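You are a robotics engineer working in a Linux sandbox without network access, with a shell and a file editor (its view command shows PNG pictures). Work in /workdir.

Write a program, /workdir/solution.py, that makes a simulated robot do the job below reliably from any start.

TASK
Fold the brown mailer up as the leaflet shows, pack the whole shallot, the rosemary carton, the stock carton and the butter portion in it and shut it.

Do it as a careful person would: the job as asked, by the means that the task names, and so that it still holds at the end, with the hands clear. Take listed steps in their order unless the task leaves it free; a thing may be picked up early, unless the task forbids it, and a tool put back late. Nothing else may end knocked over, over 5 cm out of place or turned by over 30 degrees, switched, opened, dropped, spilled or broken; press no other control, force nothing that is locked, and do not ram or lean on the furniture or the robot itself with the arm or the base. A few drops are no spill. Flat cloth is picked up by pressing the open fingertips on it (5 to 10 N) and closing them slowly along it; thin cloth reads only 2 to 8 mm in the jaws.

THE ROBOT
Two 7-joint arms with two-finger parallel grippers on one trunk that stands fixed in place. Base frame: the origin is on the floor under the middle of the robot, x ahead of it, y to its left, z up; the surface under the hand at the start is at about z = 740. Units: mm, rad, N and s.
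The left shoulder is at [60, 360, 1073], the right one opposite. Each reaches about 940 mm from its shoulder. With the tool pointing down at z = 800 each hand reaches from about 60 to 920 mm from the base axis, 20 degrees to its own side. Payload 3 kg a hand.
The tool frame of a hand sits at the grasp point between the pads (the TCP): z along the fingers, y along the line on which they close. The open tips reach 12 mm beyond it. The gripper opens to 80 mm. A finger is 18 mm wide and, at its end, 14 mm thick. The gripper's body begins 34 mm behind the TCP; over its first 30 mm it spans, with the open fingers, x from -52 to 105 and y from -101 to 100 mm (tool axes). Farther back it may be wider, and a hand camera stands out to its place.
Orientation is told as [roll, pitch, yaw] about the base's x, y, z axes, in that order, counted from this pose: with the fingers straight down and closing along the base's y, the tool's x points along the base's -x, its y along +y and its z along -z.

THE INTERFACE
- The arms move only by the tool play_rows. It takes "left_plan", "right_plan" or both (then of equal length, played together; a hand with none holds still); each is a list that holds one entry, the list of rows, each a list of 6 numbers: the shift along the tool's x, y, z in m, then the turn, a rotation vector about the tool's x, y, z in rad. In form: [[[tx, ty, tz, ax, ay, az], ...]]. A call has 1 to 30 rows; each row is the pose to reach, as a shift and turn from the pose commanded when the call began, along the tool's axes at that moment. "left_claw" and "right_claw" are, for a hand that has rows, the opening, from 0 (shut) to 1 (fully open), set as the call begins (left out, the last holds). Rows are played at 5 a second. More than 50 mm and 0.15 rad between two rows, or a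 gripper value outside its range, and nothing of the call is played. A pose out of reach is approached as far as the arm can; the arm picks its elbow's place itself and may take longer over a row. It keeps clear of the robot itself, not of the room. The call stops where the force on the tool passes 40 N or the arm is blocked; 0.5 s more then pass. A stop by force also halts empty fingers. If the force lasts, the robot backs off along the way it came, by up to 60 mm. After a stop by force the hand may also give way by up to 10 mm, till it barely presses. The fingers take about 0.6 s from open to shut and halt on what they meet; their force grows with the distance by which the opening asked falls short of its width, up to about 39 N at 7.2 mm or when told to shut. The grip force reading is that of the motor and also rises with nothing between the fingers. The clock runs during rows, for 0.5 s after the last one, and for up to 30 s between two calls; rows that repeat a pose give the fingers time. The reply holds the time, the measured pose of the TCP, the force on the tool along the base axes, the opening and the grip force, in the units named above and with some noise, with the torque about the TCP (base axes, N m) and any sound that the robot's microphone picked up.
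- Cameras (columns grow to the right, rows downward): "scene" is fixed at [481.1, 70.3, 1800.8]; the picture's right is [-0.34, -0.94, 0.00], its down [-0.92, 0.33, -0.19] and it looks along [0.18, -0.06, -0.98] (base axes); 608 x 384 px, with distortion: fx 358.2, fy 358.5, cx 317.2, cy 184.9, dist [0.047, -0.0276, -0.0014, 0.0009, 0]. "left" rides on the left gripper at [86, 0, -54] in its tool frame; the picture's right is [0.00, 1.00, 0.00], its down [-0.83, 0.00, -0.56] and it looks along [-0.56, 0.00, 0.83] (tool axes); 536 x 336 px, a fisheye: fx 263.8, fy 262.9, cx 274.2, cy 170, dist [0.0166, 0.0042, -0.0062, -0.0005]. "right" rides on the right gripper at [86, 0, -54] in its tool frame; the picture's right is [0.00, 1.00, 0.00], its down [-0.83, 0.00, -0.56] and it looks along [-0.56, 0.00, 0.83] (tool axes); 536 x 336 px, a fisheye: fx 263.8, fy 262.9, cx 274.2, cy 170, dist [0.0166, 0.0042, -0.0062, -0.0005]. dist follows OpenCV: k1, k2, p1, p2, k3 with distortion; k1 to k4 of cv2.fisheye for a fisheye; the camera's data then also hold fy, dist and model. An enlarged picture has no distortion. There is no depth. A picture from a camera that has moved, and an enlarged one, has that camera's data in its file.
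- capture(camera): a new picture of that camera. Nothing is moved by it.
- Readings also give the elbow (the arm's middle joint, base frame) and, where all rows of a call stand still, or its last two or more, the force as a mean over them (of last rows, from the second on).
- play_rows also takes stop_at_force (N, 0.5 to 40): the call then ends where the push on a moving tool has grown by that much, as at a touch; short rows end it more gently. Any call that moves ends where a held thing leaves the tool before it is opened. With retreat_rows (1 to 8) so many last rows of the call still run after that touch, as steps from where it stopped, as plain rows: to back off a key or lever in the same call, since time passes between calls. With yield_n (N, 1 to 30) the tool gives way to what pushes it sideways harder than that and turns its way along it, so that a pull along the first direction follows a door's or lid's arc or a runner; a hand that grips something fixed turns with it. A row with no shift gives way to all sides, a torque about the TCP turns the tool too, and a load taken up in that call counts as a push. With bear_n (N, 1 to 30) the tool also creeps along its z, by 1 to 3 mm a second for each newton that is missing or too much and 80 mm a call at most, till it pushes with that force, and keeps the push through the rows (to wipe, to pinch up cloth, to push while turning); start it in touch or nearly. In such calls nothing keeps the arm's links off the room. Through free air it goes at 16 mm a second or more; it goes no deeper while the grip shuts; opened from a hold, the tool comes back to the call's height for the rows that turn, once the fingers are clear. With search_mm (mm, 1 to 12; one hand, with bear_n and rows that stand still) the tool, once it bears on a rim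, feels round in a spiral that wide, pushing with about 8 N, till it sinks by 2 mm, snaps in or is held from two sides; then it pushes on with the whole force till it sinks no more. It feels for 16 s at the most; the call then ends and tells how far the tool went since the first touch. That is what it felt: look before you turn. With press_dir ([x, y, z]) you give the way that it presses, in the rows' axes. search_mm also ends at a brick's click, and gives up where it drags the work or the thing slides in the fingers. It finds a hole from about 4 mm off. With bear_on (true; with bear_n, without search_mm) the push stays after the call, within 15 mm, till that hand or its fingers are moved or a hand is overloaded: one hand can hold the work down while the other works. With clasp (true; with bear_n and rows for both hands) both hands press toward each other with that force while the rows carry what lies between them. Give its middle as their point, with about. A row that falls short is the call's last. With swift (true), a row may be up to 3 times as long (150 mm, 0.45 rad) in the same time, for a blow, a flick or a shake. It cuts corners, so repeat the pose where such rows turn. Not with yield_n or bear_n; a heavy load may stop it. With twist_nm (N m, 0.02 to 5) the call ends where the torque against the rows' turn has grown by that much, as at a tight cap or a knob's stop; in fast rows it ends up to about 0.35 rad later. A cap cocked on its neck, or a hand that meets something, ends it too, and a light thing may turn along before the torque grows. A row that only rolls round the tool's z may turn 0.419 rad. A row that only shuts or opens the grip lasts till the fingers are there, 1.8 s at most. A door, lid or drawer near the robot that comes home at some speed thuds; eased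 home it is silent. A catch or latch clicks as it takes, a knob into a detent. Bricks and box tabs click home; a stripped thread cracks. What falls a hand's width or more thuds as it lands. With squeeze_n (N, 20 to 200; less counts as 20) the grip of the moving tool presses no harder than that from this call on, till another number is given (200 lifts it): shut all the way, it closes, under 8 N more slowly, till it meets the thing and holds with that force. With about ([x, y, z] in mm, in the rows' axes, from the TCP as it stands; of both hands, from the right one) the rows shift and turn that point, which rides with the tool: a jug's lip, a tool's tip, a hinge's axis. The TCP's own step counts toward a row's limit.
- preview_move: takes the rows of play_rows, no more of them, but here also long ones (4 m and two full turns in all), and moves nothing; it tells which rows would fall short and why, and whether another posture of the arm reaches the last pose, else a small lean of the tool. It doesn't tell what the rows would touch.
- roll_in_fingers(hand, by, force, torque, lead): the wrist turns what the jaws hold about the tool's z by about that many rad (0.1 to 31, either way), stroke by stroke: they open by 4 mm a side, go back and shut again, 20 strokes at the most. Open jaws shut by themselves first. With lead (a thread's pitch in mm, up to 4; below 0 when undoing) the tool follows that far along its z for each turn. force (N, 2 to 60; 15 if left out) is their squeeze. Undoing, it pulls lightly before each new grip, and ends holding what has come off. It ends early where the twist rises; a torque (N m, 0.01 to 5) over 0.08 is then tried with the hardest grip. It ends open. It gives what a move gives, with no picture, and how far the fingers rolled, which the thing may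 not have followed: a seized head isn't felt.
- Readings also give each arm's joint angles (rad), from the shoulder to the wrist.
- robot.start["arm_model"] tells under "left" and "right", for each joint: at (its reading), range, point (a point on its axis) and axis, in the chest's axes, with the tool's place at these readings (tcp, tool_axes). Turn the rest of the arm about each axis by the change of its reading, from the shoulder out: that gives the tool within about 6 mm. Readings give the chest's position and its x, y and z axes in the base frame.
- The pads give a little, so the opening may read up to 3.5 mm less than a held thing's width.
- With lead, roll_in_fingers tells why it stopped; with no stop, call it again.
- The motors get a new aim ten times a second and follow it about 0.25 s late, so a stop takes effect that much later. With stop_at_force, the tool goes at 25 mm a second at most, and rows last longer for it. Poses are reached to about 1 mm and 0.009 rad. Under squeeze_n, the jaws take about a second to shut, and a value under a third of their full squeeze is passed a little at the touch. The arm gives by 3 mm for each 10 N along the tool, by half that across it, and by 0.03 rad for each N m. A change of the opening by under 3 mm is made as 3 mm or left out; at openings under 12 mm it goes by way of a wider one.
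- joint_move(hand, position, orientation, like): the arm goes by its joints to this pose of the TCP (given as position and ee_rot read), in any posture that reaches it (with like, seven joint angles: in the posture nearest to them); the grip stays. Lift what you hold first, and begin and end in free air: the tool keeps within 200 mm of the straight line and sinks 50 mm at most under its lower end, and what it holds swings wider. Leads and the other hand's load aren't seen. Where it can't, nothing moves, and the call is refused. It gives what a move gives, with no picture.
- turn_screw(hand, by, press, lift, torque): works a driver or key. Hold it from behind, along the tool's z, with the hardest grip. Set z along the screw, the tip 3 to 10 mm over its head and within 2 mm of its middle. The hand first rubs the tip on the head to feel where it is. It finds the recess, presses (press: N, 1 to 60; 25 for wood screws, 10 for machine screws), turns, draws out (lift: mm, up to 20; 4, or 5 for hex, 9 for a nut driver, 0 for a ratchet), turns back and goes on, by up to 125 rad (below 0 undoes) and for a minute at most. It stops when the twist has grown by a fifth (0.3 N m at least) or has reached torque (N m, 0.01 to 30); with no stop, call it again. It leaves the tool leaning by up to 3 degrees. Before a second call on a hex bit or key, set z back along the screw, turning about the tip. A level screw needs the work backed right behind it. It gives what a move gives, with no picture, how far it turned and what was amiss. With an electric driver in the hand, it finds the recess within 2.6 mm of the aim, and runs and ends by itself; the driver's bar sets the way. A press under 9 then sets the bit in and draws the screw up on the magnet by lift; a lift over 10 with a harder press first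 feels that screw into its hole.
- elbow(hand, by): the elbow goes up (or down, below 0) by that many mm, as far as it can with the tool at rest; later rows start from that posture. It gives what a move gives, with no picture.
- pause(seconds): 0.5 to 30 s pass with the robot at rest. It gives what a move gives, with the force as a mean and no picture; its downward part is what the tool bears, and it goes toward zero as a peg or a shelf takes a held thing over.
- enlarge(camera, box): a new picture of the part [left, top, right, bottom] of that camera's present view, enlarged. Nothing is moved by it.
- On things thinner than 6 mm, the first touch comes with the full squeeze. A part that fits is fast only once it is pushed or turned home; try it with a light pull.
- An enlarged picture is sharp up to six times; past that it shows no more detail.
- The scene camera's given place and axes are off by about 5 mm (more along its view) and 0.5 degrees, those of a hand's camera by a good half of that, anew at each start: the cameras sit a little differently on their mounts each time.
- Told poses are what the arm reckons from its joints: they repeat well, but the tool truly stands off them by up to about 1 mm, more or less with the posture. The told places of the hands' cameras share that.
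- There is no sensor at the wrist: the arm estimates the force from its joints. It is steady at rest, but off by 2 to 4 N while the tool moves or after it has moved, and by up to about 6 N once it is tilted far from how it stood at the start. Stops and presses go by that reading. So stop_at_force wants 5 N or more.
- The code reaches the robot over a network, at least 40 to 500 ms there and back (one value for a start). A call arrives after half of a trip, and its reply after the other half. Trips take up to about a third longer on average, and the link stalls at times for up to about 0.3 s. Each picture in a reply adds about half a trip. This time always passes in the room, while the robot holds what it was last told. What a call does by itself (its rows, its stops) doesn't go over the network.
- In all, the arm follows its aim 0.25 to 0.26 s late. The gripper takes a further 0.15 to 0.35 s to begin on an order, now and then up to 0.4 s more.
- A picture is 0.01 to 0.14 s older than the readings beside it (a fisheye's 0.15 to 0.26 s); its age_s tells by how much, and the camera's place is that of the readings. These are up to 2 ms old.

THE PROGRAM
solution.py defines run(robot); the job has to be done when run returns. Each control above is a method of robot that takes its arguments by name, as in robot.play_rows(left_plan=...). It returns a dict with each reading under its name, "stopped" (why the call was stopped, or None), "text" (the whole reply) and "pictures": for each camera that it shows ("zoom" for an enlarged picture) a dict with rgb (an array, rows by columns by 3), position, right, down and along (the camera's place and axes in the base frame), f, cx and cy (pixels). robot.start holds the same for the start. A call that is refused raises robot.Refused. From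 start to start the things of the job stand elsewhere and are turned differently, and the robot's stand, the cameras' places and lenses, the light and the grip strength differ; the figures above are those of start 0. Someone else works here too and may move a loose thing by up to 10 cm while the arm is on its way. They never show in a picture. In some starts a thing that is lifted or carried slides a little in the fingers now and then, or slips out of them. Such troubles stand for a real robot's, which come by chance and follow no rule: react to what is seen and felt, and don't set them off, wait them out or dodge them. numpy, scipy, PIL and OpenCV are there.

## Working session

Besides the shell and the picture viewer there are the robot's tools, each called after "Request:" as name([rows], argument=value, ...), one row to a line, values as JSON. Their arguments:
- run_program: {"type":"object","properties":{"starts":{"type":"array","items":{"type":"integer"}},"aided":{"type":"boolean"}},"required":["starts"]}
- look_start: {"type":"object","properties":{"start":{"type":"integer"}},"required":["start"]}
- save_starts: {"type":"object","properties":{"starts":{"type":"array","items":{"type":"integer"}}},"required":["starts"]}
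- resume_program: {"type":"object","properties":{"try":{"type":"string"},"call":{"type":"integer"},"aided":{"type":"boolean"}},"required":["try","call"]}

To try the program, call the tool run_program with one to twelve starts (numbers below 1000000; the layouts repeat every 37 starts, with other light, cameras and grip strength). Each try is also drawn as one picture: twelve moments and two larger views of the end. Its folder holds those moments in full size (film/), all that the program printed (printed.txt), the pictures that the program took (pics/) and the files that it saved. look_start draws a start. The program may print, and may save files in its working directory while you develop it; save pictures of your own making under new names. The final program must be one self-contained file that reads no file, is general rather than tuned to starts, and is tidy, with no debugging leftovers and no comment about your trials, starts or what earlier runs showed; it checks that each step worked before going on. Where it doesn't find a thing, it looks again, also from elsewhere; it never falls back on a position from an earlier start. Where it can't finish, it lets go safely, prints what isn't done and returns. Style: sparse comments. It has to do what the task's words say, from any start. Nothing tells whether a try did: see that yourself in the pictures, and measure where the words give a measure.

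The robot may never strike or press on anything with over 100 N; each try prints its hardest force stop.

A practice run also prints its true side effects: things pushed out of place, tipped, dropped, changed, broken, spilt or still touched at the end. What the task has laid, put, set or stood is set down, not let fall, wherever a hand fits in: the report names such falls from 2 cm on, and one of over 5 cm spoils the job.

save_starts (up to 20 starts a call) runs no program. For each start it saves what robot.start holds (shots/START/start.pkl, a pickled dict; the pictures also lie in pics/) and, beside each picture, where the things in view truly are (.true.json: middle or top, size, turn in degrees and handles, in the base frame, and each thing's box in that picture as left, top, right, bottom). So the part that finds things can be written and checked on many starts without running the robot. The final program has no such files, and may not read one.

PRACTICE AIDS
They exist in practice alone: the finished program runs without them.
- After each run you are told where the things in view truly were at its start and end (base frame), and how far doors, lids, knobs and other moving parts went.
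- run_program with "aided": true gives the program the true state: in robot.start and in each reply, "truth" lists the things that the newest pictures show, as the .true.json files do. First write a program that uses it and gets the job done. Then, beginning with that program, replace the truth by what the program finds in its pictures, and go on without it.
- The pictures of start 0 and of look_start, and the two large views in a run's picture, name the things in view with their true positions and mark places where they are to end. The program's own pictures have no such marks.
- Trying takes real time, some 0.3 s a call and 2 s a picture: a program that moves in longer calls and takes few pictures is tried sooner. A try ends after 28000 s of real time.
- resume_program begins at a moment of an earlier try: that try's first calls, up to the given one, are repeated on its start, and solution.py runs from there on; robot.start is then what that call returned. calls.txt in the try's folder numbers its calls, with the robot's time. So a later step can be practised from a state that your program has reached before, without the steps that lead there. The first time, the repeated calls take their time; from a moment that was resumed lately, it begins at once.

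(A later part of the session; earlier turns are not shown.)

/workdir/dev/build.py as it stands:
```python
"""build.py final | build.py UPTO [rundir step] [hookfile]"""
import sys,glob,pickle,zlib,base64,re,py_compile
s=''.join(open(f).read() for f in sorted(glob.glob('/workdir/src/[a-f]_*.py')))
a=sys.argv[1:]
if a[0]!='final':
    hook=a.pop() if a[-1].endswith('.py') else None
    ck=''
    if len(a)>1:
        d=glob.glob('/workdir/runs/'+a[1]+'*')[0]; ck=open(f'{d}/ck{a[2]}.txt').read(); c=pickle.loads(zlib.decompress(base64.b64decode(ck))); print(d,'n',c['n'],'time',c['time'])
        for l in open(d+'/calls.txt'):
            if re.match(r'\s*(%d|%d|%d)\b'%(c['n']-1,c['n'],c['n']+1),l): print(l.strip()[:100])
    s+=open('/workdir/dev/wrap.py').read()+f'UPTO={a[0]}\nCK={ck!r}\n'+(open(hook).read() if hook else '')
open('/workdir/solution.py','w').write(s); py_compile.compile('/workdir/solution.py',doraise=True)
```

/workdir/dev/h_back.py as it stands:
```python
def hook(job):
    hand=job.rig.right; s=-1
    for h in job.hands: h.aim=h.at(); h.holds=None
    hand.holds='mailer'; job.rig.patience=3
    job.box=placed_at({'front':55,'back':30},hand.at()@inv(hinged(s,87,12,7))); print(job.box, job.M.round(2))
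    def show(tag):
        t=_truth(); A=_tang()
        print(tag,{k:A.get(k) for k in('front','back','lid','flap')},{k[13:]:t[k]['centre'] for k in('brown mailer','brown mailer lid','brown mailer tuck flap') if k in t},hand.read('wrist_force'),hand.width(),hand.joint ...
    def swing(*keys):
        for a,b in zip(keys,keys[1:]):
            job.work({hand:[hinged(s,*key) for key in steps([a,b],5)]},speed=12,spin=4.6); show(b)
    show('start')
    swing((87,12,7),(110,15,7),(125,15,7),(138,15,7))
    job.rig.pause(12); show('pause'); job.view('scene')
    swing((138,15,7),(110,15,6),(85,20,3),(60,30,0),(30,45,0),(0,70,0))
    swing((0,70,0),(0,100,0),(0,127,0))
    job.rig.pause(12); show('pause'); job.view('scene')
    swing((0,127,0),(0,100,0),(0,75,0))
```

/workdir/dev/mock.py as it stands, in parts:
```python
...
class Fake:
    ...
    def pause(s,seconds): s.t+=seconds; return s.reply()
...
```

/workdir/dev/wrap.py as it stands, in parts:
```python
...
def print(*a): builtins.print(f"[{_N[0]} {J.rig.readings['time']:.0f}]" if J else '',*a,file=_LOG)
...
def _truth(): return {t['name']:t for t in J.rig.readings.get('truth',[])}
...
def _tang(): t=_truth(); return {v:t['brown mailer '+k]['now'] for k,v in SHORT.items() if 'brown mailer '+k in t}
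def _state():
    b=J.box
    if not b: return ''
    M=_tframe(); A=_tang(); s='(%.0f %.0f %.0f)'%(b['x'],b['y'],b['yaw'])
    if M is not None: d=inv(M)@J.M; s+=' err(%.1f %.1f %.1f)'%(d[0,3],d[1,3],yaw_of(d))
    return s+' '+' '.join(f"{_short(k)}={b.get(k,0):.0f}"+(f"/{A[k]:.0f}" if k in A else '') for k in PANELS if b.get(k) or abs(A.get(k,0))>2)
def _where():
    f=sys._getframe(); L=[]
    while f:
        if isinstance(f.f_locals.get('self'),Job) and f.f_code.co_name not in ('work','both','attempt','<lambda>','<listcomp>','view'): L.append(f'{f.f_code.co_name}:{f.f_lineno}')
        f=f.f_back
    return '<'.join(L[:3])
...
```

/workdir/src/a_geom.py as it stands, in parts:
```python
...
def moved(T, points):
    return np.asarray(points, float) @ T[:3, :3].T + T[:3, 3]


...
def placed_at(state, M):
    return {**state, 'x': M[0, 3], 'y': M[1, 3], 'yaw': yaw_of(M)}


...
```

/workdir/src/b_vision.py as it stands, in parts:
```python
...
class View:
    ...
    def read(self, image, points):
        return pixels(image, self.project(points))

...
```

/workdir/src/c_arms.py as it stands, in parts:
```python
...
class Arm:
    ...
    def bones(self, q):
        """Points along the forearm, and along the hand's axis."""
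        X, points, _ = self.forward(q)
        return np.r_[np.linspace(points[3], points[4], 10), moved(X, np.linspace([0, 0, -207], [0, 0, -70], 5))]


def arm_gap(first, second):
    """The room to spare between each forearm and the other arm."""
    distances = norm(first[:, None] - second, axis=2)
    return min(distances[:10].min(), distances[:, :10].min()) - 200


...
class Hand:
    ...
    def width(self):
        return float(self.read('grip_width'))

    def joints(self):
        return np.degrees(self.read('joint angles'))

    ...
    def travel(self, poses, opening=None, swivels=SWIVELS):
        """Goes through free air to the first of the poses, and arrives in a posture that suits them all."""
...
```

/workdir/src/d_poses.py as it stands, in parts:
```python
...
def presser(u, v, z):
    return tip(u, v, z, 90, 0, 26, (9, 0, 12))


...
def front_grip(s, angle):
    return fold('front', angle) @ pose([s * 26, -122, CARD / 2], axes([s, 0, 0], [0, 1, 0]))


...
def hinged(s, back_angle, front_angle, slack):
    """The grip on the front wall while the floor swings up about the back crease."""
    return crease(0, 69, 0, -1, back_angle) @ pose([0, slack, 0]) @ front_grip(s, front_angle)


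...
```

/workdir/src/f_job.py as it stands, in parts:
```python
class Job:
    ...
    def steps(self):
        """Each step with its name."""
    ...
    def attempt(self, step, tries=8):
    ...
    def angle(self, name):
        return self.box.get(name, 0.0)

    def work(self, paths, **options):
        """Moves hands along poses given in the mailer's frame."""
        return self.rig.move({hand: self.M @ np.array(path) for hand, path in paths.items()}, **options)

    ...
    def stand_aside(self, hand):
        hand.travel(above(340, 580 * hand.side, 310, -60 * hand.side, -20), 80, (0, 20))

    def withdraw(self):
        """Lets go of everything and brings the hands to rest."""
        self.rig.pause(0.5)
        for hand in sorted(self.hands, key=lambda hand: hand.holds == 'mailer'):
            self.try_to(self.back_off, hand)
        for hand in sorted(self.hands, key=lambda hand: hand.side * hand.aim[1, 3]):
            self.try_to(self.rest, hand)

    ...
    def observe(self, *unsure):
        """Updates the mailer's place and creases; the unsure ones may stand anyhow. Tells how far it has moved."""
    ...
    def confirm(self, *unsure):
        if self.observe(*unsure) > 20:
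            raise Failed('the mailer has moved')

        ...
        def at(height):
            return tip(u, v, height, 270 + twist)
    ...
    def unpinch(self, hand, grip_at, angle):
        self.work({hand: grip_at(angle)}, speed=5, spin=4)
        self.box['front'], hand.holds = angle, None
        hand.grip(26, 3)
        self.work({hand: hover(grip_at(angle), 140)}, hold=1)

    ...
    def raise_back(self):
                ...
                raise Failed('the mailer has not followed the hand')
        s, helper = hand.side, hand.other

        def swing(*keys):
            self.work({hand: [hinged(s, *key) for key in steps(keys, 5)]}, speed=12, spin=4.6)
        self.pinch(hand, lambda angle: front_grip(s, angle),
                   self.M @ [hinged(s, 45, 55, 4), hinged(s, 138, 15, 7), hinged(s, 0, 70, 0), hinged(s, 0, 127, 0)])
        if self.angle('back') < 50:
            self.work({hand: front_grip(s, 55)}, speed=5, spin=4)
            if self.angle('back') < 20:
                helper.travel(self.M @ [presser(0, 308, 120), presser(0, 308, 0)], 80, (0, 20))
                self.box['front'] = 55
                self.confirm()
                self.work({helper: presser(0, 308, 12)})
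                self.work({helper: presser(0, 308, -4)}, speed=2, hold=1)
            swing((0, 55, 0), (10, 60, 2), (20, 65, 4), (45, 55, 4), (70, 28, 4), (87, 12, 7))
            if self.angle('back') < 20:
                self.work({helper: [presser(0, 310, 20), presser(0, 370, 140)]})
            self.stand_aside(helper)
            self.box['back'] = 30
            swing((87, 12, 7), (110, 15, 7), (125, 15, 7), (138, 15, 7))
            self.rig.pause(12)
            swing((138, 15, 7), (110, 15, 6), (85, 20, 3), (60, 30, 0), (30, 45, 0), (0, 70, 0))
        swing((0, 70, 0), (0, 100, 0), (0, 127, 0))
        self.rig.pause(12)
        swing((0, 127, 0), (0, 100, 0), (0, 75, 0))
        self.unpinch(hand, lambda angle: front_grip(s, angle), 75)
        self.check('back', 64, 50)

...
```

View /workdir/view/b.png

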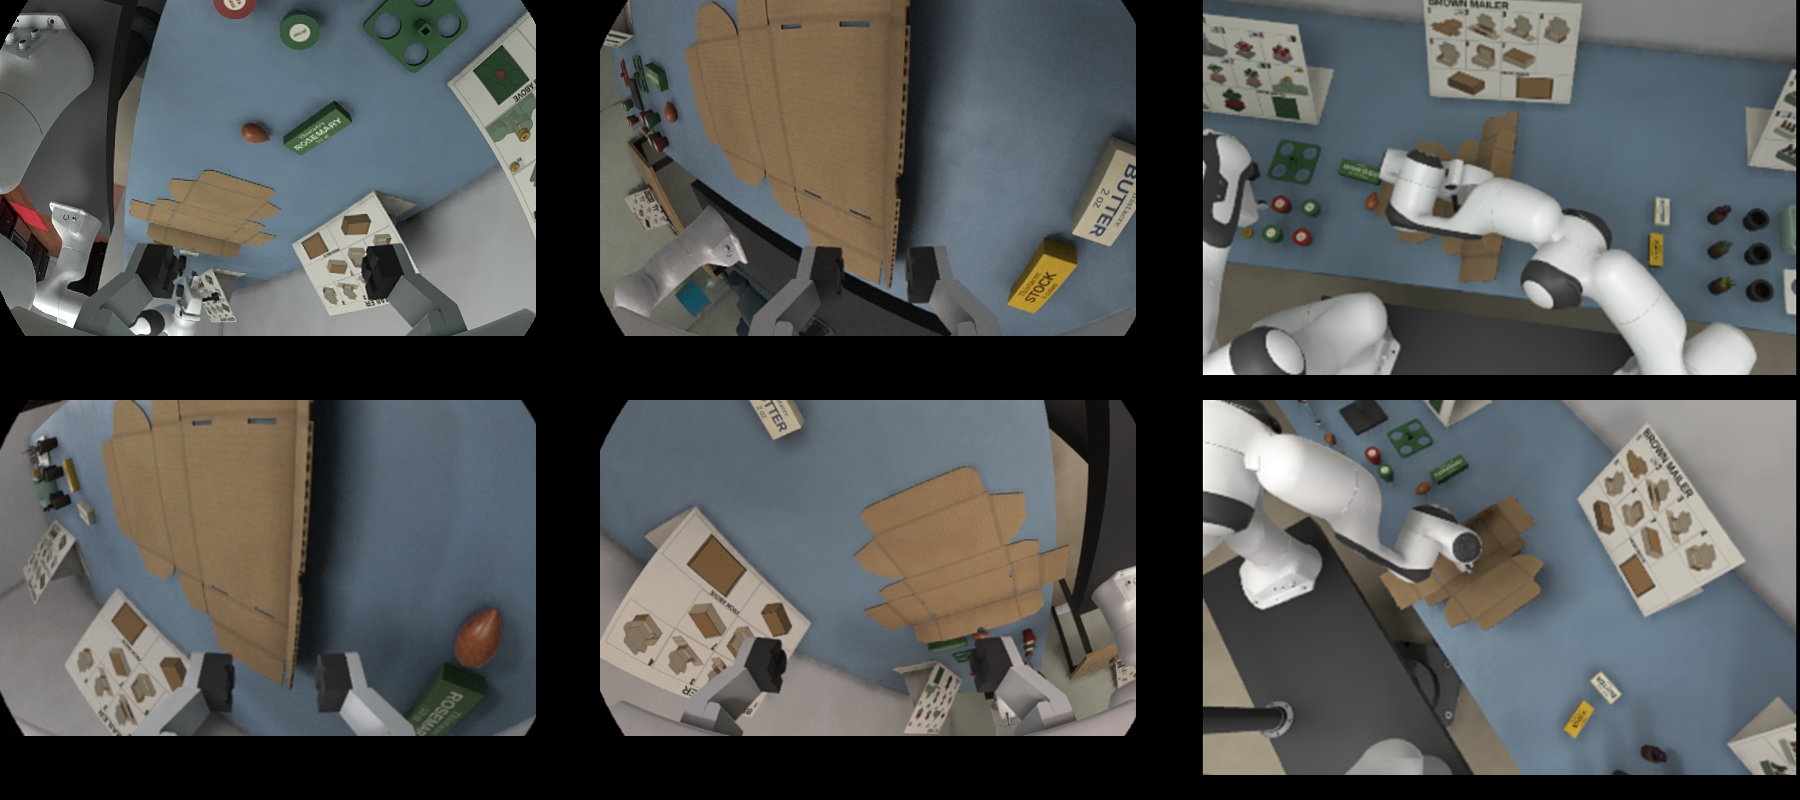

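```bash
cd /workdir; grep -n "def hinged" -A 10 src/d_poses.py; cat > dev/h_back2.py <<'E'
def hook(job):
    hand=job.rig.right; s=-1; helper=hand.other
    for h in job.hands: h.aim=h.at(); h.holds=None
    hand.holds='mailer'; job.rig.patience=3
    job.box=placed_at({'front':55},hand.at()@inv(front_grip(s,55))); print(job.box)
    def show(tag):
        t=_truth(); A=_tang()
        print(tag,{k:A.get(k) for k in('front','back','lid','flap')},{k[13:]:t[k]['centre'] for k in('brown mailer','brown mailer lid','brown mailer tuck flap') if k in t},'F',hand.read('wrist_force'),hand.width(),'helper',helper.read('wrist_force'),moved(inv(job.M),helper.at()[:3,3]).round(1),'lag',(hand.at()-hand.aim)[:3,3].round(1))
    def swing(*keys):
        for a,b in zip(keys,keys[1:]):
            job.work({hand:[hinged(s,*key) for key in steps([a,b],5)]},speed=12,spin=4.6); show(b)
    show('start')
    job.work({helper: presser(0, 308, 12)}); show('12')
    job.work({helper: presser(0, 308, -4)}, speed=2, hold=1); show('-4')
    swing((0, 55, 0), (10, 60, 2), (20, 65, 4), (45, 55, 4), (70, 28, 4), (87, 12, 7))
    job.rig.pause(0.5); show('held')
    job.work({helper: [presser(0, 310, 20), presser(0, 370, 140)]}); show('left')
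    job.rig.pause(2); show('later')
    raise SystemExit
E
sed -i 's/    raise SystemExit/    1\/0/' dev/h_back2.py; python3 dev/build.py 1 099_start113 2 dev/h_back2.py
```

```text
74:def hinged(s, back_angle, front_angle, slack):
75-    """The grip on the front wall while the floor swings up about the back crease."""
76-    return crease(0, 69, 0, -1, back_angle) @ pose([0, slack, 0]) @ front_grip(s, front_angle)
77-
78-
79-def behind_ear(ear, wall_angle, angle, gap=0):
80-    """Shut fingers that just touch the outside of an ear."""
81-    wall, _, outline = PANELS[ear]
82-    s = ear[1]
83-    if wall == 'front':
84-        R = tip(0, 0, 0, 90 - 90 * s, s * 25)[:3, :3]
/workdir/runs/099_start113 n 92 time 200.5
91 198.8 s joint_move
92 200.5 s play_rows
93 205.5 s joint_move
```

Request:
resume_program(try="105_start121", call=124, aided=true)

```text
start 121: the program ran to its end; ended at 297 s after 11 calls; force stops 0; side effects: kit box front is still touched; picture: runs/107_start121/film.png
truly, at the start (base frame, mm): brown mailer middle [422.0, -12.0, 741.0], turned -109.0 degrees; whole shallot middle [384.0, 301.0, 755.0], turned -53.0 degrees; brown mailer inside top [426.0, -13.0, 743.0], turned -109.0 degrees; rosemary carton middle [517.0, 424.0, 751.0], turned 78.0 degrees; stock carton middle [314.0, -338.0, 751.0], turned -80.0 degrees; butter portion middle [544.0, -191.0, 754.0], turned -155.0 degrees; brown mailer left inner wall middle [489.0, 186.0, 741.0], turned to 0.0 degrees (shut 90.0, open 0.0); brown mailer left wall top middle [478.0, 154.0, 741.0], turned to 0.0 degrees (shut 90.0, open 0.0); brown mailer left outer wall middle [467.0, 121.0, 741.0], turned to 0.0 degrees (shut 90.0, open 0.0); brown mailer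 right lid wing middle [575.0, -191.0, 741.0], turned to -0.0 degrees (shut 90.0, open 0.0); brown mailer right back ear middle [473.0, -173.0, 742.0], turned to 0.0 degrees (shut 90.0, open 0.0); brown mailer left front ear middle [372.0, 148.0, 741.0], turned to -0.0 degrees (shut 90.0, open 0.0); brown mailer left back ear middle [560.0, 85.0, 741.0], turned to 0.0 degrees (shut 90.0, open 0.0); brown mailer right wall top middle [367.0, -178.0, 742.0], turned to -0.0 degrees (shut 90.0, open 0.0); brown mailer right inner wall middle [356.0, -210.0, 742.0], turned to 0.0 degrees (shut 90.0, open 0.0); brown mailer right outer wall middle [378.0, -145.0, 742.0], turned to 0.0 degrees (shut 90.0, open 0.0)
truly, at the end (base frame, mm): brown mailer middle [479.0, -60.0, 810.0], turned 0.0 degrees; whole shallot middle [431.0, 364.0, 755.0], turned -1.0 degrees; brown mailer inside top [480.0, -58.0, 806.0], turned 0.0 degrees; rosemary carton middle [517.0, 424.0, 751.0], turned 78.0 degrees; stock carton middle [389.0, -362.0, 751.0], turned 0.0 degrees; butter portion middle [499.0, -376.0, 751.0], turned 180.0 degrees; brown mailer front wall middle [480.0, -58.0, 907.0], turned to 30.5 degrees (shut 90.0, open 0.0); brown mailer left front ear middle [343.0, -58.0, 906.0], turned to -0.0 degrees (shut 90.0, open 0.0); brown mailer right front ear middle [616.0, -59.0, 906.0], turned to 0.0 degrees (shut 90.0, open 0.0); brown mailer left outer wall middle [339.0, -59.0, 810.0], turned to -0.5 degrees (shut 90.0, open 0.0); brown mailer tuck flap middle [481.0, 176.0, 742.0], turned to -0.0 degrees (shut 90.0, open 0.0); brown mailer left wall top middle [305.0, -59.0, 810.0], turned to -0.0 degrees (shut 90.0, open 0.0); brown mailer back wall middle [480.0,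 -18.0, 742.0], turned to 81.6 degrees (shut 90.0, open 0.0); brown mailer right outer wall middle [619.0, -60.0, 810.0], turned to 0.3 degrees (shut 90.0, open 0.0); brown mailer left inner wall middle [270.0, -59.0, 810.0], turned to -0.0 degrees (shut 90.0, open 0.0); brown mailer left back ear middle [344.0, -19.0, 742.0], turned to 0.1 degrees (shut 90.0, open 0.0)
truly, parts that move: brown mailer left inner wall turns from 90 (shut) to 0 (open) degrees: 0 at the start, 0 to 0 on the way, -0 at the end; brown mailer left wall top turns from 90 (shut) to 0 (open) degrees: 0 at the start, 0 to 0 on the way, -0 at the end; brown mailer left outer wall turns from 90 (shut) to 0 (open) degrees: 0 at the start, -0.5 to 0.3 on the way, -0.5 at the end; brown mailer right lid wing turns from 90 (shut) to 0 (open) degrees: -0 at the start, -0 to 0.1 on the way, 0.1 at the end; brown mailer right back ear turns from 90 (shut) to 0 (open) degrees: 0 at the start, 0 to 0.1 on the way, 0.1 at the end; brown mailer left front ear turns from 90 (shut) to 0 (open) degrees: -0 at the start, -0 to -0 on the way, -0 at the end; brown mailer left back ear turns from 90 (shut) to 0 (open) degrees: 0 at the start, 0 to 0.1 on the way, 0.1 at the end; brown mailer right wall top turns from 90 (shut) to 0 (open) degrees: -0 at the start, -0 to -0 on the way, -0 at the end
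```

```bash
cd /workdir; cat runs/107*/log.txt | cut -c1-400
```

```text
[93 276] {'front': 55, 'x': np.float64(481.08935442794575), 'y': np.float64(-120.45982600503683), 'yaw': np.float64(-6.2120332862958624e-18)}
[93 276] start {'front': 54.5, 'back': -0.0, 'lid': 0.0, 'flap': 0.0} {'': [479.0, -120.0, 742.0], 'lid': [480.0, 80.0, 741.0], 'tuck flap': [480.0, 175.0, 741.0]} F [ 0.  -2.8  0.7] 2.7 helper [0.8 0.8 0.5] [-3.000e-01  3.055e+02  1.344e+02] lag [0. 0. 0.]
[94 278] 12 {'front': 54.6, 'back': None, 'lid': 0.0, 'flap': 0.0} {'': [479.0, -120.0, 742.0], 'lid': [480.0, 80.0, 742.0], 'tuck flap': [480.0, 175.0, 742.0]} F [-0.4 -2.7  1.1] 2.7 helper [ 3.1 -0.1 -0.3] [  0.8 305.   26.8] lag [0.  0.  0.1]
[95 281] -4 {'front': 54.6, 'back': None, 'lid': -0.0, 'flap': -0.1} {'': [479.0, -120.0, 742.0], 'lid': [480.0, 80.0, 741.0], 'tuck flap': [480.0, 175.0, 741.0]} F [ 0.6 -2.4 -0.2] 2.7 helper [-3.4 -0.3 16.7] [3.000e-01 3.045e+02 1.760e+01] lag [-0.1 -0.1  0.1]
[96 283] (10, 60, 2) {'front': 63.9, 'back': None, 'lid': 3.3, 'flap': 0.1} {'': [479.0, -119.0, 754.0], 'lid': [480.0, 80.0, 742.0], 'tuck flap': [480.0, 175.0, 741.0]} F [ 0.7 -6.1 -1.9] 2.7 helper [-3.3 -2.7 19.7] [  0.4 304.5  17.5] lag [-0.7 -1.1 -0.4]
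[97 284] (20, 65, 4) {'front': 72.9, 'back': 9.1, 'lid': 6.8, 'flap': -0.1} {'': [479.0, -117.0, 768.0], 'lid': [480.0, 80.0, 741.0], 'tuck flap': [480.0, 175.0, 741.0]} F [ -1.6 -10.3   1.3] 3.1 helper [-3.4 -2.1 19.6] [  0.5 304.6  17.5] lag [-0.6 -1.8  0.3]
[98 287] (45, 55, 4) {'front': 70.8, 'back': 29.2, 'lid': 9.5, 'flap': -0.1} {'': [479.0, -103.0, 795.0], 'lid': [480.0, 80.0, 741.0], 'tuck flap': [480.0, 175.0, 741.0]} F [-0.3 -9.3  2.4] 5.1 helper [-3.5 -1.3 19.6] [  0.6 305.   17.5] lag [-0.7 -1.9  1. ]
[99 289] (70, 28, 4) {'front': 37.8, 'back': 66.6, 'lid': 0.3, 'flap': -0.1} {'': [479.0, -77.0, 805.0], 'lid': [480.0, 80.0, 741.0], 'tuck flap': [480.0, 175.0, 741.0]} F [-0.1 -5.7  5.7] 3.9 helper [-3.2 -1.4 19.3] [  0.6 305.4  17.6] lag [-0.6 -0.8  1.4]
[100 291] (87, 12, 7) {'front': 29.7, 'back': 81.9, 'lid': 0.0, 'flap': -0.1} {'': [479.0, -60.0, 810.0], 'lid': [480.0, 80.0, 741.0], 'tuck flap': [480.0, 175.0, 741.0]} F [-1.2 -5.8 10.3] 5.9 helper [-2.8 -1.6 19.4] [  0.6 305.4  17.6] lag [-0.5 -0.1  3.5]
[101 292] held {'front': 29.7, 'back': 82.0, 'lid': 0.0, 'flap': -0.1} {'': [479.0, -60.0, 810.0], 'lid': [480.0, 80.0, 741.0], 'tuck flap': [480.0, 175.0, 741.0]} F [-0.8 -5.8  9.8] 5.9 helper [-2.8 -1.2 19.3] [  0.6 305.4  17.6] lag [-0.5  0.2  3.5]
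[102 294] left {'front': 30.5, 'back': 81.7, 'lid': None, 'flap': -0.0} {'': [479.0, -60.0, 810.0], 'tuck flap': [481.0, 176.0, 742.0]} F [ 0.3 -5.2  8.6] 6.2 helper [ 0.9  0.1 -1.1] [2.000e-01 3.668e+02 1.544e+02] lag [-0.3  0.3  3.3]
[103 297] later {'front': 30.5, 'back': 81.6, 'lid': None, 'flap': -0.0} {'': [479.0, -60.0, 810.0], 'tuck flap': [481.0, 176.0, 742.0]} F [-0.6 -4.8  9.5] 6.2 helper [ 1.1  0.1 -0.6] [1.000e-01 3.668e+02 1.547e+02] lag [-0.3  0.3  3.3]
[103 297] Traceback (most recent call last):
  File "solution.py", line 2128, in run
    hook(job)
    ~~~~^^^^^
  File "solution.py", line 2158, in hook
    1/0
    ~^~
ZeroDivisionError: division by zero
```

```bash
cd /workdir; python3 - <<'E'
s=open('dev/h_back2.py').read()
a=s.index("    swing((0, 55, 0)")
s=s[:a]+'''    job.work({hand:[hinged(s,*key) for key in steps([(0, 55, 0), (10, 60, 2), (20, 65, 4), (45, 55, 4), (70, 28, 4), (87, 12, 7)],5)]},speed=12,spin=4.6); show('87')
    K=[(87,12,7),(93,12,7),(93,12,10),(98,12,10),(98,6,10),(103,12,10),(108,14,9)]
    for a,b in zip(K,K[1:]):
        swing(a,b); print('   gap',arm_gap(helper.arm.bones(helper.joints()),hand.arm.bones(hand.joints())))
    1/0
'''
open('dev/h_back3.py','w').write(s)
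E
python3 dev/build.py 1 099_start113 2 dev/h_back3.py
```

```text
/workdir/runs/099_start113 n 92 time 200.5
91 198.8 s joint_move
92 200.5 s play_rows
93 205.5 s joint_move
```

Request:
resume_program(try="105_start121", call=124, aided=true)

```text
start 121: the program ran to its end; ended at 297 s after 9 calls; force stops 0; side effects: kit box front is still touched; kit box flap is still touched; picture: runs/108_start121/film.png
truly, at the start (base frame, mm): brown mailer middle [422.0, -12.0, 741.0], turned -109.0 degrees; whole shallot middle [384.0, 301.0, 755.0], turned -53.0 degrees; brown mailer inside top [426.0, -13.0, 743.0], turned -109.0 degrees; rosemary carton middle [517.0, 424.0, 751.0], turned 78.0 degrees; stock carton middle [314.0, -338.0, 751.0], turned -80.0 degrees; butter portion middle [544.0, -191.0, 754.0], turned -155.0 degrees; brown mailer left inner wall middle [489.0, 186.0, 741.0], turned to 0.0 degrees (shut 90.0, open 0.0); brown mailer left wall top middle [478.0, 154.0, 741.0], turned to 0.0 degrees (shut 90.0, open 0.0); brown mailer left outer wall middle [467.0, 121.0, 741.0], turned to 0.0 degrees (shut 90.0, open 0.0); brown mailer right lid wing middle [575.0, -191.0, 741.0], turned to -0.0 degrees (shut 90.0, open 0.0); brown mailer right back ear middle [473.0, -173.0, 742.0], turned to 0.0 degrees (shut 90.0, open 0.0); brown mailer left front ear middle [372.0, 148.0, 741.0], turned to -0.0 degrees (shut 90.0, open 0.0); brown mailer left back ear middle [560.0, 85.0, 741.0], turned to 0.0 degrees (shut 90.0, open 0.0); brown mailer right wall top middle [367.0, -178.0, 742.0], turned to -0.0 degrees (shut 90.0, open 0.0); brown mailer right inner wall middle [356.0, -210.0, 742.0], turned to 0.0 degrees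 (shut 90.0, open 0.0); brown mailer right outer wall middle [378.0, -145.0, 742.0], turned to 0.0 degrees (shut 90.0, open 0.0)
truly, at the end (base frame, mm): brown mailer middle [479.0, -45.0, 810.0], turned 0.0 degrees; brown mailer inside top [479.0, -44.0, 806.0], turned 0.0 degrees; stock carton middle [389.0, -362.0, 751.0], turned 0.0 degrees; butter portion middle [499.0, -376.0, 751.0], turned 180.0 degrees; brown mailer tuck flap middle [480.0, 175.0, 741.0], turned to -0.1 degrees (shut 90.0, open 0.0); brown mailer front wall middle [479.0, -19.0, 903.0], turned to 34.4 degrees (shut 90.0, open 0.0); brown mailer lid middle [480.0, 80.0, 741.0], turned to -0.0 degrees (shut 90.0, open 0.0); brown mailer left front ear middle [343.0, -19.0, 902.0], turned to -0.0 degrees (shut 90.0, open 0.0); brown mailer right lid wing middle [600.0, 81.0, 742.0], turned to 0.1 degrees (shut 90.0, open 0.0); brown mailer left lid wing middle [359.0, 82.0, 742.0], turned to 0.1 degrees (shut 90.0, open 0.0); brown mailer right front ear middle [615.0, -20.0, 902.0], turned to 0.0 degrees (shut 90.0, open 0.0); brown mailer left outer wall middle [339.0, -44.0, 810.0], turned to 0.3 degrees (shut 90.0, open 0.0); brown mailer back wall middle [479.0, -19.0, 741.0], turned to 94.9 degrees (shut 90.0, open 0.0); brown mailer left wall top middle [304.0, -44.0, 810.0], turned to -0.0 degrees (shut 90.0, open 0.0); brown mailer right outer wall middle [619.0, -45.0, 810.0], turned to 0.3 degrees (shut 90.0, open 0.0); brown mailer left back ear middle [343.0, -20.0, 742.0], turned to 0.1 degrees (shut 90.0, open 0.0)
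truly, parts that move: brown mailer left inner wall turns from 90 (shut) to 0 (open) degrees: 0 at the start, 0 to 0 on the way, 0 at the end; brown mailer left wall top turns from 90 (shut) to 0 (open) degrees: 0 at the start, 0 to 0 on the way, -0 at the end; brown mailer left outer wall turns from 90 (shut) to 0 (open) degrees: 0 at the start, 0 to 0.3 on the way, 0.3 at the end; brown mailer right lid wing turns from 90 (shut) to 0 (open) degrees: -0 at the start, -0 to 0.1 on the way, 0.1 at the end; brown mailer right back ear turns from 90 (shut) to 0 (open) degrees: 0 at the start, 0 to 0 on the way, 0 at the end; brown mailer left front ear turns from 90 (shut) to 0 (open) degrees: -0 at the start, -0 to -0 on the way, -0 at the end; brown mailer left back ear turns from 90 (shut) to 0 (open) degrees: 0 at the start, 0 to 0.1 on the way, 0.1 at the end; brown mailer right wall top turns from 90 (shut) to 0 (open) degrees: -0 at the start, -0 to -0 on the way, -0 at the end
```

```bash
cd /workdir; cat runs/108*/log.txt | cut -c1-400 | sed 's/.lid.: \[.*tuck flap/flap/'
```

```text
[93 276] {'front': 55, 'x': np.float64(481.08935442794575), 'y': np.float64(-120.65982600503682), 'yaw': np.float64(-6.2120332862958624e-18)}
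[93 276] start {'front': 54.5, 'back': -0.0, 'lid': 0.0, 'flap': 0.0} {'': [479.0, -120.0, 742.0], flap': [480.0, 175.0, 741.0]} F [ 0.  -2.8  0.7] 2.7 helper [0.8 0.8 0.5] [-2.000e-01  3.055e+02  1.345e+02] lag [0. 0. 0.]
[94 278] 12 {'front': 54.6, 'back': -0.0, 'lid': 0.0, 'flap': 0.0} {'': [479.0, -120.0, 742.0], flap': [480.0, 175.0, 742.0]} F [-0.4 -2.7  1.1] 2.7 helper [ 3.1 -0.1 -0.3] [  0.8 305.1  26.8] lag [0.  0.  0.1]
[95 281] -4 {'front': 54.6, 'back': -0.0, 'lid': -0.0, 'flap': -0.1} {'': [479.0, -120.0, 742.0], flap': [480.0, 175.0, 741.0]} F [ 0.7 -1.9 -0.8] 2.7 helper [-4.7 -0.2 20.4] [2.000e-01 3.049e+02 1.740e+01] lag [-0.1 -0.1  0.1]
[96 288] 87 {'front': 29.5, 'back': 82.2, 'lid': 0.0, 'flap': -0.1} {'': [479.0, -60.0, 810.0], flap': [480.0, 175.0, 741.0]} F [-2.  -6.4  9.9] 5.9 helper [-3.6 -0.3 20.1] [  0.4 305.1  17.4] lag [-0.6  0.3  3.8]
[97 290] (93, 12, 7) {'front': 29.8, 'back': 88.2, 'lid': -0.0, 'flap': -0.1} {'': [479.0, -53.0, 810.0], flap': [480.0, 175.0, 741.0]} F [-2.5 -3.3 10.4] 5.9 helper [-4.2  0.1 21. ] [  0.4 305.1  17.4] lag [-0.5  1.   3.6]
[97 290]    gap 23.31259518799908
[98 291] (93, 12, 10) {'front': 32.1, 'back': 88.0, 'lid': -0.0, 'flap': -0.1} {'': [479.0, -53.0, 810.0], flap': [480.0, 175.0, 741.0]} F [-2.4 -2.9 13. ] 6.6 helper [-3.3 -0.1 19.6] [  0.4 305.1  17.4] lag [-0.4  2.1  5.9]
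[98 291]    gap 22.351832159308856
[99 293] (98, 12, 10) {'front': 34.2, 'back': 92.4, 'lid': -0.0, 'flap': -0.1} {'': [479.0, -48.0, 810.0], flap': [480.0, 175.0, 741.0]} F [-0.3 -3.5  9.6] 7.0 helper [-3.4 -0.4 19.9] [  0.4 305.1  17.4] lag [-0.4  2.   4.7]
[99 293]    gap -5.2563690323779895
[100 295] (98, 6, 10) {'front': 31.6, 'back': 91.4, 'lid': -0.1, 'flap': -0.1} {'': [479.0, -49.0, 810.0], flap': [480.0, 175.0, 741.0]} F [-3.5 -1.9 11.5] 7.8 helper [-3.2  0.  19.5] [  0.4 305.1  17.4] lag [-0.3  1.9  5.2]
[100 295]    gap 13.902776771700388
[101 297]   !  right hand out of reach, approached as far as the arm can: row 4 (row 4: the arm would meet the other arm; short by 4.0 mm and 0.035 rad)
[101 297] Traceback (most recent call last):
  File "solution.py", line 2128, in run
    hook(job)
    ~~~~^^^^^
  File "solution.py", line 2157, in hook
    swing(a,b); print('   gap',arm_gap(helper.arm.bones(helper.joints()),hand.arm.bones(hand.joints())))
    ~~~~~^^^^^
  File "solution.py", line 2150, in swing
    job.work({hand:[hinged(s,*key) for key in steps([a,b],5)]},speed=12,spin=4.6); show(b)
    ~~~~~~~~^^^^^^^^^^^^^^^^^^^^^^^^^^^^^^^^^^^^^^^^^^^^^^^^^^^^^^^^^^^^^^^^^^^^^
  File "solution.py", line 1227, in work
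    return self.rig.move({hand: self.M @ np.array(path) for hand, path in paths.items()}, **options)
           ~~~~~~~~~~~~~^^^^^^^^^^^^^^^^^^^^^^^^^^^^^^^^^^^^^^^^^^^^^^^^^^^^^^^^^^^^^^^^^^^^^^^^^^^^
  File "solution.py", line 733, in move
    played = self.play({hand: poses[:30] for hand, poses in rows.items()}, {**options, **claws})
  File "solution.py", line 769, in play
    raise Failed(reply['stopped'] or 'a pose is out of reach')
<run_path>.Failed: a pose is out of reach
```

```bash
cd /workdir; python3 - <<'E'
s=open('src/f_job.py').read()
a=s.index("            self.work({hand: front_grip(s, 55)}, speed=5, spin=4)\n            if self.angle('back') < 20:")
b=s.index("            self.rig.pause(12)\n            swing((138, 15, 7), (110, 15, 6)")
s=s[:a]+'''            self.work({hand: front_grip(s, 55)}, speed=5, spin=4)
            self.box['front'] = 55
            sprung = self.angle('back') if self.angle('back') > 20 else 0
            if sprung:
                swing((0, 55, 0), (sprung, 55, 0))
            helper.travel(self.M @ [presser(0, 308, 120), presser(0, 308, 0)], 80, (0, 20))
            if not sprung:
                self.confirm()
            self.work({helper: presser(0, 308, 12)})
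            self.work({helper: presser(0, 308, -4)}, speed=2, hold=1)
            # Once the floor is upright, its own push keeps the lid from sliding away.
            rising = (10, 60, 2), (20, 65, 4), (45, 55, 4), (70, 28, 4), (87, 12, 7), (93, 12, 8)
            swing((sprung, 55, 0), *[key for key in rising if key[0] > sprung])
            self.work({helper: [presser(0, 310, 20), presser(0, 370, 140)]})
            self.stand_aside(helper)
            self.box['back'] = 30
            swing((93, 12, 8), (110, 15, 7), (125, 15, 7), (138, 15, 7))
'''+s[b:]
open('src/f_job.py','w').write(s)
h=open('dev/h_back.py').read()
a=h.index("    show('start')")
h=h[:a]+'''    job.work({hand:[hinged(s,*key) for key in steps([(87,12,7),(60,30,0),(30,45,0),(0,70,0),(0,100,0),(0,127,0),(0,100,0),(0,75,0)],5)]},speed=12,spin=4.6)
    job.unpinch(hand,lambda a:front_grip(s,a),75); job.bending=['front','back']; job.lead=hand.other
    job.box['back']=32; job.withdraw(); job.observe('front','back')
    w=job.work
    def work(*a,**k):
        r=w(*a,**k); show(_where()); return r
    job.work=work
    job.attempt(job.raise_back,1); print('OK',_state())
    1/0
'''
open('dev/h_back4.py','w').write(h)
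E
python3 dev/build.py 1 099_start113 2 dev/h_back4.py
```

```text
/workdir/runs/099_start113 n 92 time 200.5
91 198.8 s joint_move
92 200.5 s play_rows
93 205.5 s joint_move
```

Request:
resume_program(try="105_start121", call=129, aided=true)

```text
start 121: the program ran to its end; ended at 425 s after 49 calls; force stops 0; side effects: none; picture: runs/109_start121/film.png
truly, at the start (base frame, mm): brown mailer middle [422.0, -12.0, 741.0], turned -109.0 degrees; whole shallot middle [384.0, 301.0, 755.0], turned -53.0 degrees; brown mailer inside top [426.0, -13.0, 743.0], turned -109.0 degrees; rosemary carton middle [517.0, 424.0, 751.0], turned 78.0 degrees; stock carton middle [314.0, -338.0, 751.0], turned -80.0 degrees; butter portion middle [544.0, -191.0, 754.0], turned -155.0 degrees; brown mailer left inner wall middle [489.0, 186.0, 741.0], turned to 0.0 degrees (shut 90.0, open 0.0); brown mailer left wall top middle [478.0, 154.0, 741.0], turned to 0.0 degrees (shut 90.0, open 0.0); brown mailer left outer wall middle [467.0, 121.0, 741.0], turned to 0.0 degrees (shut 90.0, open 0.0); brown mailer right lid wing middle [575.0, -191.0, 741.0], turned to -0.0 degrees (shut 90.0, open 0.0); brown mailer right back ear middle [473.0, -173.0, 742.0], turned to 0.0 degrees (shut 90.0, open 0.0); brown mailer left front ear middle [372.0, 148.0, 741.0], turned to -0.0 degrees (shut 90.0, open 0.0); brown mailer left back ear middle [560.0, 85.0, 741.0], turned to 0.0 degrees (shut 90.0, open 0.0); brown mailer right wall top middle [367.0, -178.0, 742.0], turned to -0.0 degrees (shut 90.0, open 0.0); brown mailer right inner wall middle [356.0, -210.0, 742.0], turned to 0.0 degrees (shut 90.0, open 0.0); brown mailer right outer wall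 middle [378.0, -145.0, 742.0], turned to 0.0 degrees (shut 90.0, open 0.0)
truly, at the end (base frame, mm): brown mailer middle [479.0, -122.0, 741.0], turned 0.0 degrees; whole shallot middle [431.0, 364.0, 755.0], turned -1.0 degrees; brown mailer inside top [479.0, -118.0, 743.0], turned 0.0 degrees; rosemary carton middle [517.0, 424.0, 751.0], turned 78.0 degrees; stock carton middle [389.0, -362.0, 751.0], turned 0.0 degrees; butter portion middle [499.0, -376.0, 751.0], turned 180.0 degrees; brown mailer front wall middle [480.0, -199.0, 772.0], turned to 74.4 degrees (shut 90.0, open 0.0); brown mailer left front ear middle [344.0, -200.0, 771.0], turned to 0.0 degrees (shut 90.0, open 0.0); brown mailer right front ear middle [616.0, -198.0, 771.0], turned to 0.0 degrees (shut 90.0, open 0.0); brown mailer left outer wall middle [339.0, -123.0, 742.0], turned to 0.2 degrees (shut 90.0, open 0.0); brown mailer back wall middle [479.0, -38.0, 770.0], turned to 62.8 degrees (shut 90.0, open 0.0); brown mailer left wall top middle [304.0, -123.0, 742.0], turned to -0.0 degrees (shut 90.0, open 0.0); brown mailer lid middle [478.0, 7.0, 857.0], turned to -0.3 degrees (shut 90.0, open 0.0); brown mailer right outer wall middle [619.0, -121.0, 742.0], turned to 0.1 degrees (shut 90.0, open 0.0); brown mailer left back ear middle [343.0, -40.0, 768.0], turned to 0.0 degrees (shut 90.0, open 0.0); brown mailer left lid wing middle [358.0, 7.0, 859.0], turned to 0.1 degrees (shut 90.0, open 0.0)
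truly, parts that move: brown mailer left inner wall turns from 90 (shut) to 0 (open) degrees: 0 at the start, 0 to 0 on the way, -0 at the end; brown mailer left wall top turns from 90 (shut) to 0 (open) degrees: 0 at the start, 0 to 0 on the way, -0 at the end; brown mailer left outer wall turns from 90 (shut) to 0 (open) degrees: 0 at the start, -0.9 to 0.4 on the way, 0.2 at the end; brown mailer right lid wing turns from 90 (shut) to 0 (open) degrees: -0 at the start, -0 to 0.1 on the way, 0.1 at the end; brown mailer right back ear turns from 90 (shut) to 0 (open) degrees: 0 at the start, 0 to 0 on the way, 0 at the end; brown mailer left front ear turns from 90 (shut) to 0 (open) degrees: -0 at the start, -0 to -0 on the way, 0 at the end; brown mailer left back ear turns from 90 (shut) to 0 (open) degrees: 0 at the start, 0 to 0.1 on the way, 0 at the end; brown mailer right wall top turns from 90 (shut) to 0 (open) degrees: -0 at the start, -0 to -0 on the way, -0 at the end
```

```bash
cd /workdir; cat runs/109*/log.txt | cut -c1-330; python3 dev/build.py final; (timeout 100 python3 dev/mock.py 99 2>&1 | tail -5); python3 dev/build.py final
```

```text
[93 292] {'front': 55, 'back': 30, 'x': np.float64(480.6494233856837), 'y': np.float64(-121.47973870334835), 'yaw': np.float64(-0.28647889756541167)} [[   1.      0.      0.    480.65]
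 [  -0.      1.      0.   -121.48]
 [   0.      0.      1.    740.  ]
 [   0.      0.      0.      1.  ]]
[108 327]   obs 2088 sh0.99 n437 sp0.5 (480 -121 -0) err(1.0 1.5 -0.1) front=68/63 back=33
[110 332] pinch:1647<raise_back:1700 {'front': 63.1, 'back': 32.6, 'lid': None, 'flap': 0.0} {'': [479.0, -122.0, 741.0], 'tuck flap': [481.0, 138.0, 862.0]} [-1.5 -1.6 -0.7] 31.6 [  1.  -1.  14. 154.  47.  30. -27.]
[112 332]   obs confirm:1328<pinch:1648 sh0.98 n285 sp0.7 (482 -121 0) err(2.7 0.9 0.5) front=62/63 back=33/33
[113 335] pinch:1650<raise_back:1700 {'front': 63.1, 'back': 32.6, 'lid': None, 'flap': 0.0} {'': [479.0, -122.0, 741.0], 'tuck flap': [481.0, 138.0, 862.0]} [-0.5 -2.5 -1. ] 31.6 [ -0.  10.  14. 150.  63.  27. -45.]
[114 337] pinch:1651<raise_back:1700 {'front': 63.1, 'back': 32.6, 'lid': None, 'flap': None} {'': [479.0, -122.0, 741.0]} [ 0.1 -2.5 -1.6] 31.6 [ -2.  18.  20. 147.  70.  22. -51.]
[116 340] raise_back:1703 {'front': 55.4, 'back': 32.2, 'lid': None, 'flap': None} {'': [479.0, -122.0, 742.0]} [-0.2 -0.5 -0.2] 2.7 [ -7.  20.  20. 146.  74.  28. -59.]
[117 343] swing:1699<raise_back:1707 {'front': 55.4, 'back': 32.6, 'lid': None, 'flap': None} {'': [479.0, -110.0, 779.0]} [ 1.2 -2.9 -1.3] 2.7 [ 17.   4.   8. 150.   3.  26.  22.]
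[122 351] raise_back:1711 {'front': 55.4, 'back': None, 'lid': -0.5, 'flap': 0.0} {'': [479.0, -110.0, 779.0], 'lid': [479.0, 79.0, 742.0], 'tuck flap': [479.0, 174.0, 742.0]} [ 0.5 -2.9  0.6] 2.7 [ 17.   4.   8. 150.   3.  25.  22.]
[123 354] raise_back:1712 {'front': 55.3, 'back': None, 'lid': -0.5, 'flap': 0.2} {'': [479.0, -110.0, 779.0], 'lid': [479.0, 79.0, 742.0], 'tuck flap': [479.0, 174.0, 741.0]} [ 1.8 -2.7  0.3] 2.7 [ 17.   4.   8. 150.   3.  26.  22.]
[124 359] swing:1699<raise_back:1715 {'front': 25.2, 'back': 89.2, 'lid': -0.0, 'flap': -0.1} {'': [479.0, -53.0, 810.0], 'lid': [479.0, 79.0, 741.0], 'tuck flap': [479.0, 174.0, 741.0]} [-2.8 -3.3 10.6] 4.7 [ 30.  12.  14. 125. -17.  56.  54.]
[125 360] raise_back:1716 {'front': 26.0, 'back': 89.2, 'lid': -0.0, 'flap': -0.0} {'': [479.0, -53.0, 810.0], 'lid': [479.0, 79.0, 742.0], 'tuck flap': [479.0, 174.0, 742.0]} [-2.3 -2.9  8.9] 5.1 [ 30.  12.  14. 125. -17.  56.  54.]
[130 372] swing:1699<raise_back:1719 {'front': 18.5, 'back': 136.2, 'lid': 1.7, 'flap': -0.0} {'': [479.0, -7.0, 790.0], 'lid': [479.0, 73.0, 742.0], 'tuck flap': [479.0, 168.0, 742.0]} [1.1 0.8 5.2] 3.1 [ 57.  66.   6.  52. -35. 120.  62.]
[133 396] swing:1699<raise_back:1721 {'front': 69.5, 'back': 63.2, 'lid': None, 'flap': None} {'': [480.0, -122.0, 742.0]} [-2.1 -2.1  0. ] 2.7 [  9.  17.  13. 148.  61.  17. -38.]
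[134 401] swing:1699<raise_back:1722 {'front': 125.6, 'back': 58.3, 'lid': -0.2, 'flap': None} {'': [480.0, -120.0, 742.0], 'lid': [479.0, 18.0, 852.0]} [-0.5 -1.6  1.2] 2.7 [ 73.  32. -35. 131. -14.  46.  50.]
[136 419] swing:1699<raise_back:1724 {'front': 75.1, 'back': 62.7, 'lid': None, 'flap': None} {'': [479.0, -122.0, 742.0]} [ 1.1 -1.1  0.4] 2.7 [ 11.  17.  12. 149.  49.  14. -25.]
[137 420] unpinch:1658<raise_back:1725 {'front': 75.1, 'back': 62.7, 'lid': None, 'flap': None} {'': [479.0, -122.0, 742.0]} [ 0.8 -1.4  0.4] 2.7 [ 12.  17.  12. 149.  49.  14. -25.]
[139 423] unpinch:1661<raise_back:1725 {'front': 74.4, 'back': 62.8, 'lid': -0.3, 'flap': None} {'': [479.0, -122.0, 741.0], 'lid': [478.0, 7.0, 857.0]} [ 0.1 -0.7  1.1] 25.7 [ 12.  -1.   6. 154.  33.  26. -12.]
[141 423]   obs check:1333<raise_back:1726 sh0.99 n271 sp0.8 (481 -121 0) err(1.6 0.5 -0.1) front=73/74 back=65/63
[141 423] OK (481 -121 0) err(1.6 0.5 -0.1) front=73/74 back=65/63
[141 423] Traceback (most recent call last):
  File "solution.py", line 2132, in run
    hook(job)
    ~~~~^^^^^
  File "solution.py", line 2163, in hook
    1/0
    ~^~
ZeroDivisionError: division by zero

Traceback (most recent call last):
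  File "/workdir/dev/mock.py", line 114, in <module>
    for i in eval(sys.argv[1]): mock(i,int(sys.argv[2]),len(sys.argv)>3)
             ~~~~^^^^^^^^^^^^^
TypeError: 'int' object is not iterable
```

```bash
cd /workdir; python3 dev/build.py final; cp solution.py final_0117.py; cp -r src src_bak_0117; diff final_0010.py solution.py; grep -c "_truth\|open(" solution.py
```

```text
1704,1706c1704,1709
<             if self.angle('back') < 20:
<                 helper.travel(self.M @ [presser(0, 308, 120), presser(0, 308, 0)], 80, (0, 20))
<                 self.box['front'] = 55
---
>             self.box['front'] = 55
>             sprung = self.angle('back') if self.angle('back') > 20 else 0
>             if sprung:
>                 swing((0, 55, 0), (sprung, 55, 0))
>             helper.travel(self.M @ [presser(0, 308, 120), presser(0, 308, 0)], 80, (0, 20))
>             if not sprung:
1708,1712c1711,1716
<                 self.work({helper: presser(0, 308, 12)})
<                 self.work({helper: presser(0, 308, -4)}, speed=2, hold=1)
<             swing((0, 55, 0), (10, 60, 2), (20, 65, 4), (45, 55, 4), (70, 28, 4), (87, 12, 7))
<             if self.angle('back') < 20:
<                 self.work({helper: [presser(0, 310, 20), presser(0, 370, 140)]})
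---
>             self.work({helper: presser(0, 308, 12)})
>             self.work({helper: presser(0, 308, -4)}, speed=2, hold=1)
>             # Once the floor is upright, its own push keeps the lid from sliding away.
>             rising = (10, 60, 2), (20, 65, 4), (45, 55, 4), (70, 28, 4), (87, 12, 7), (93, 12, 8)
>             swing((sprung, 55, 0), *[key for key in rising if key[0] > sprung])
>             self.work({helper: [presser(0, 310, 20), presser(0, 370, 140)]})
1715c1719
<             swing((87, 12, 7), (110, 15, 7), (125, 15, 7), (138, 15, 7))
---
>             swing((93, 12, 8), (110, 15, 7), (125, 15, 7), (138, 15, 7))
0
```

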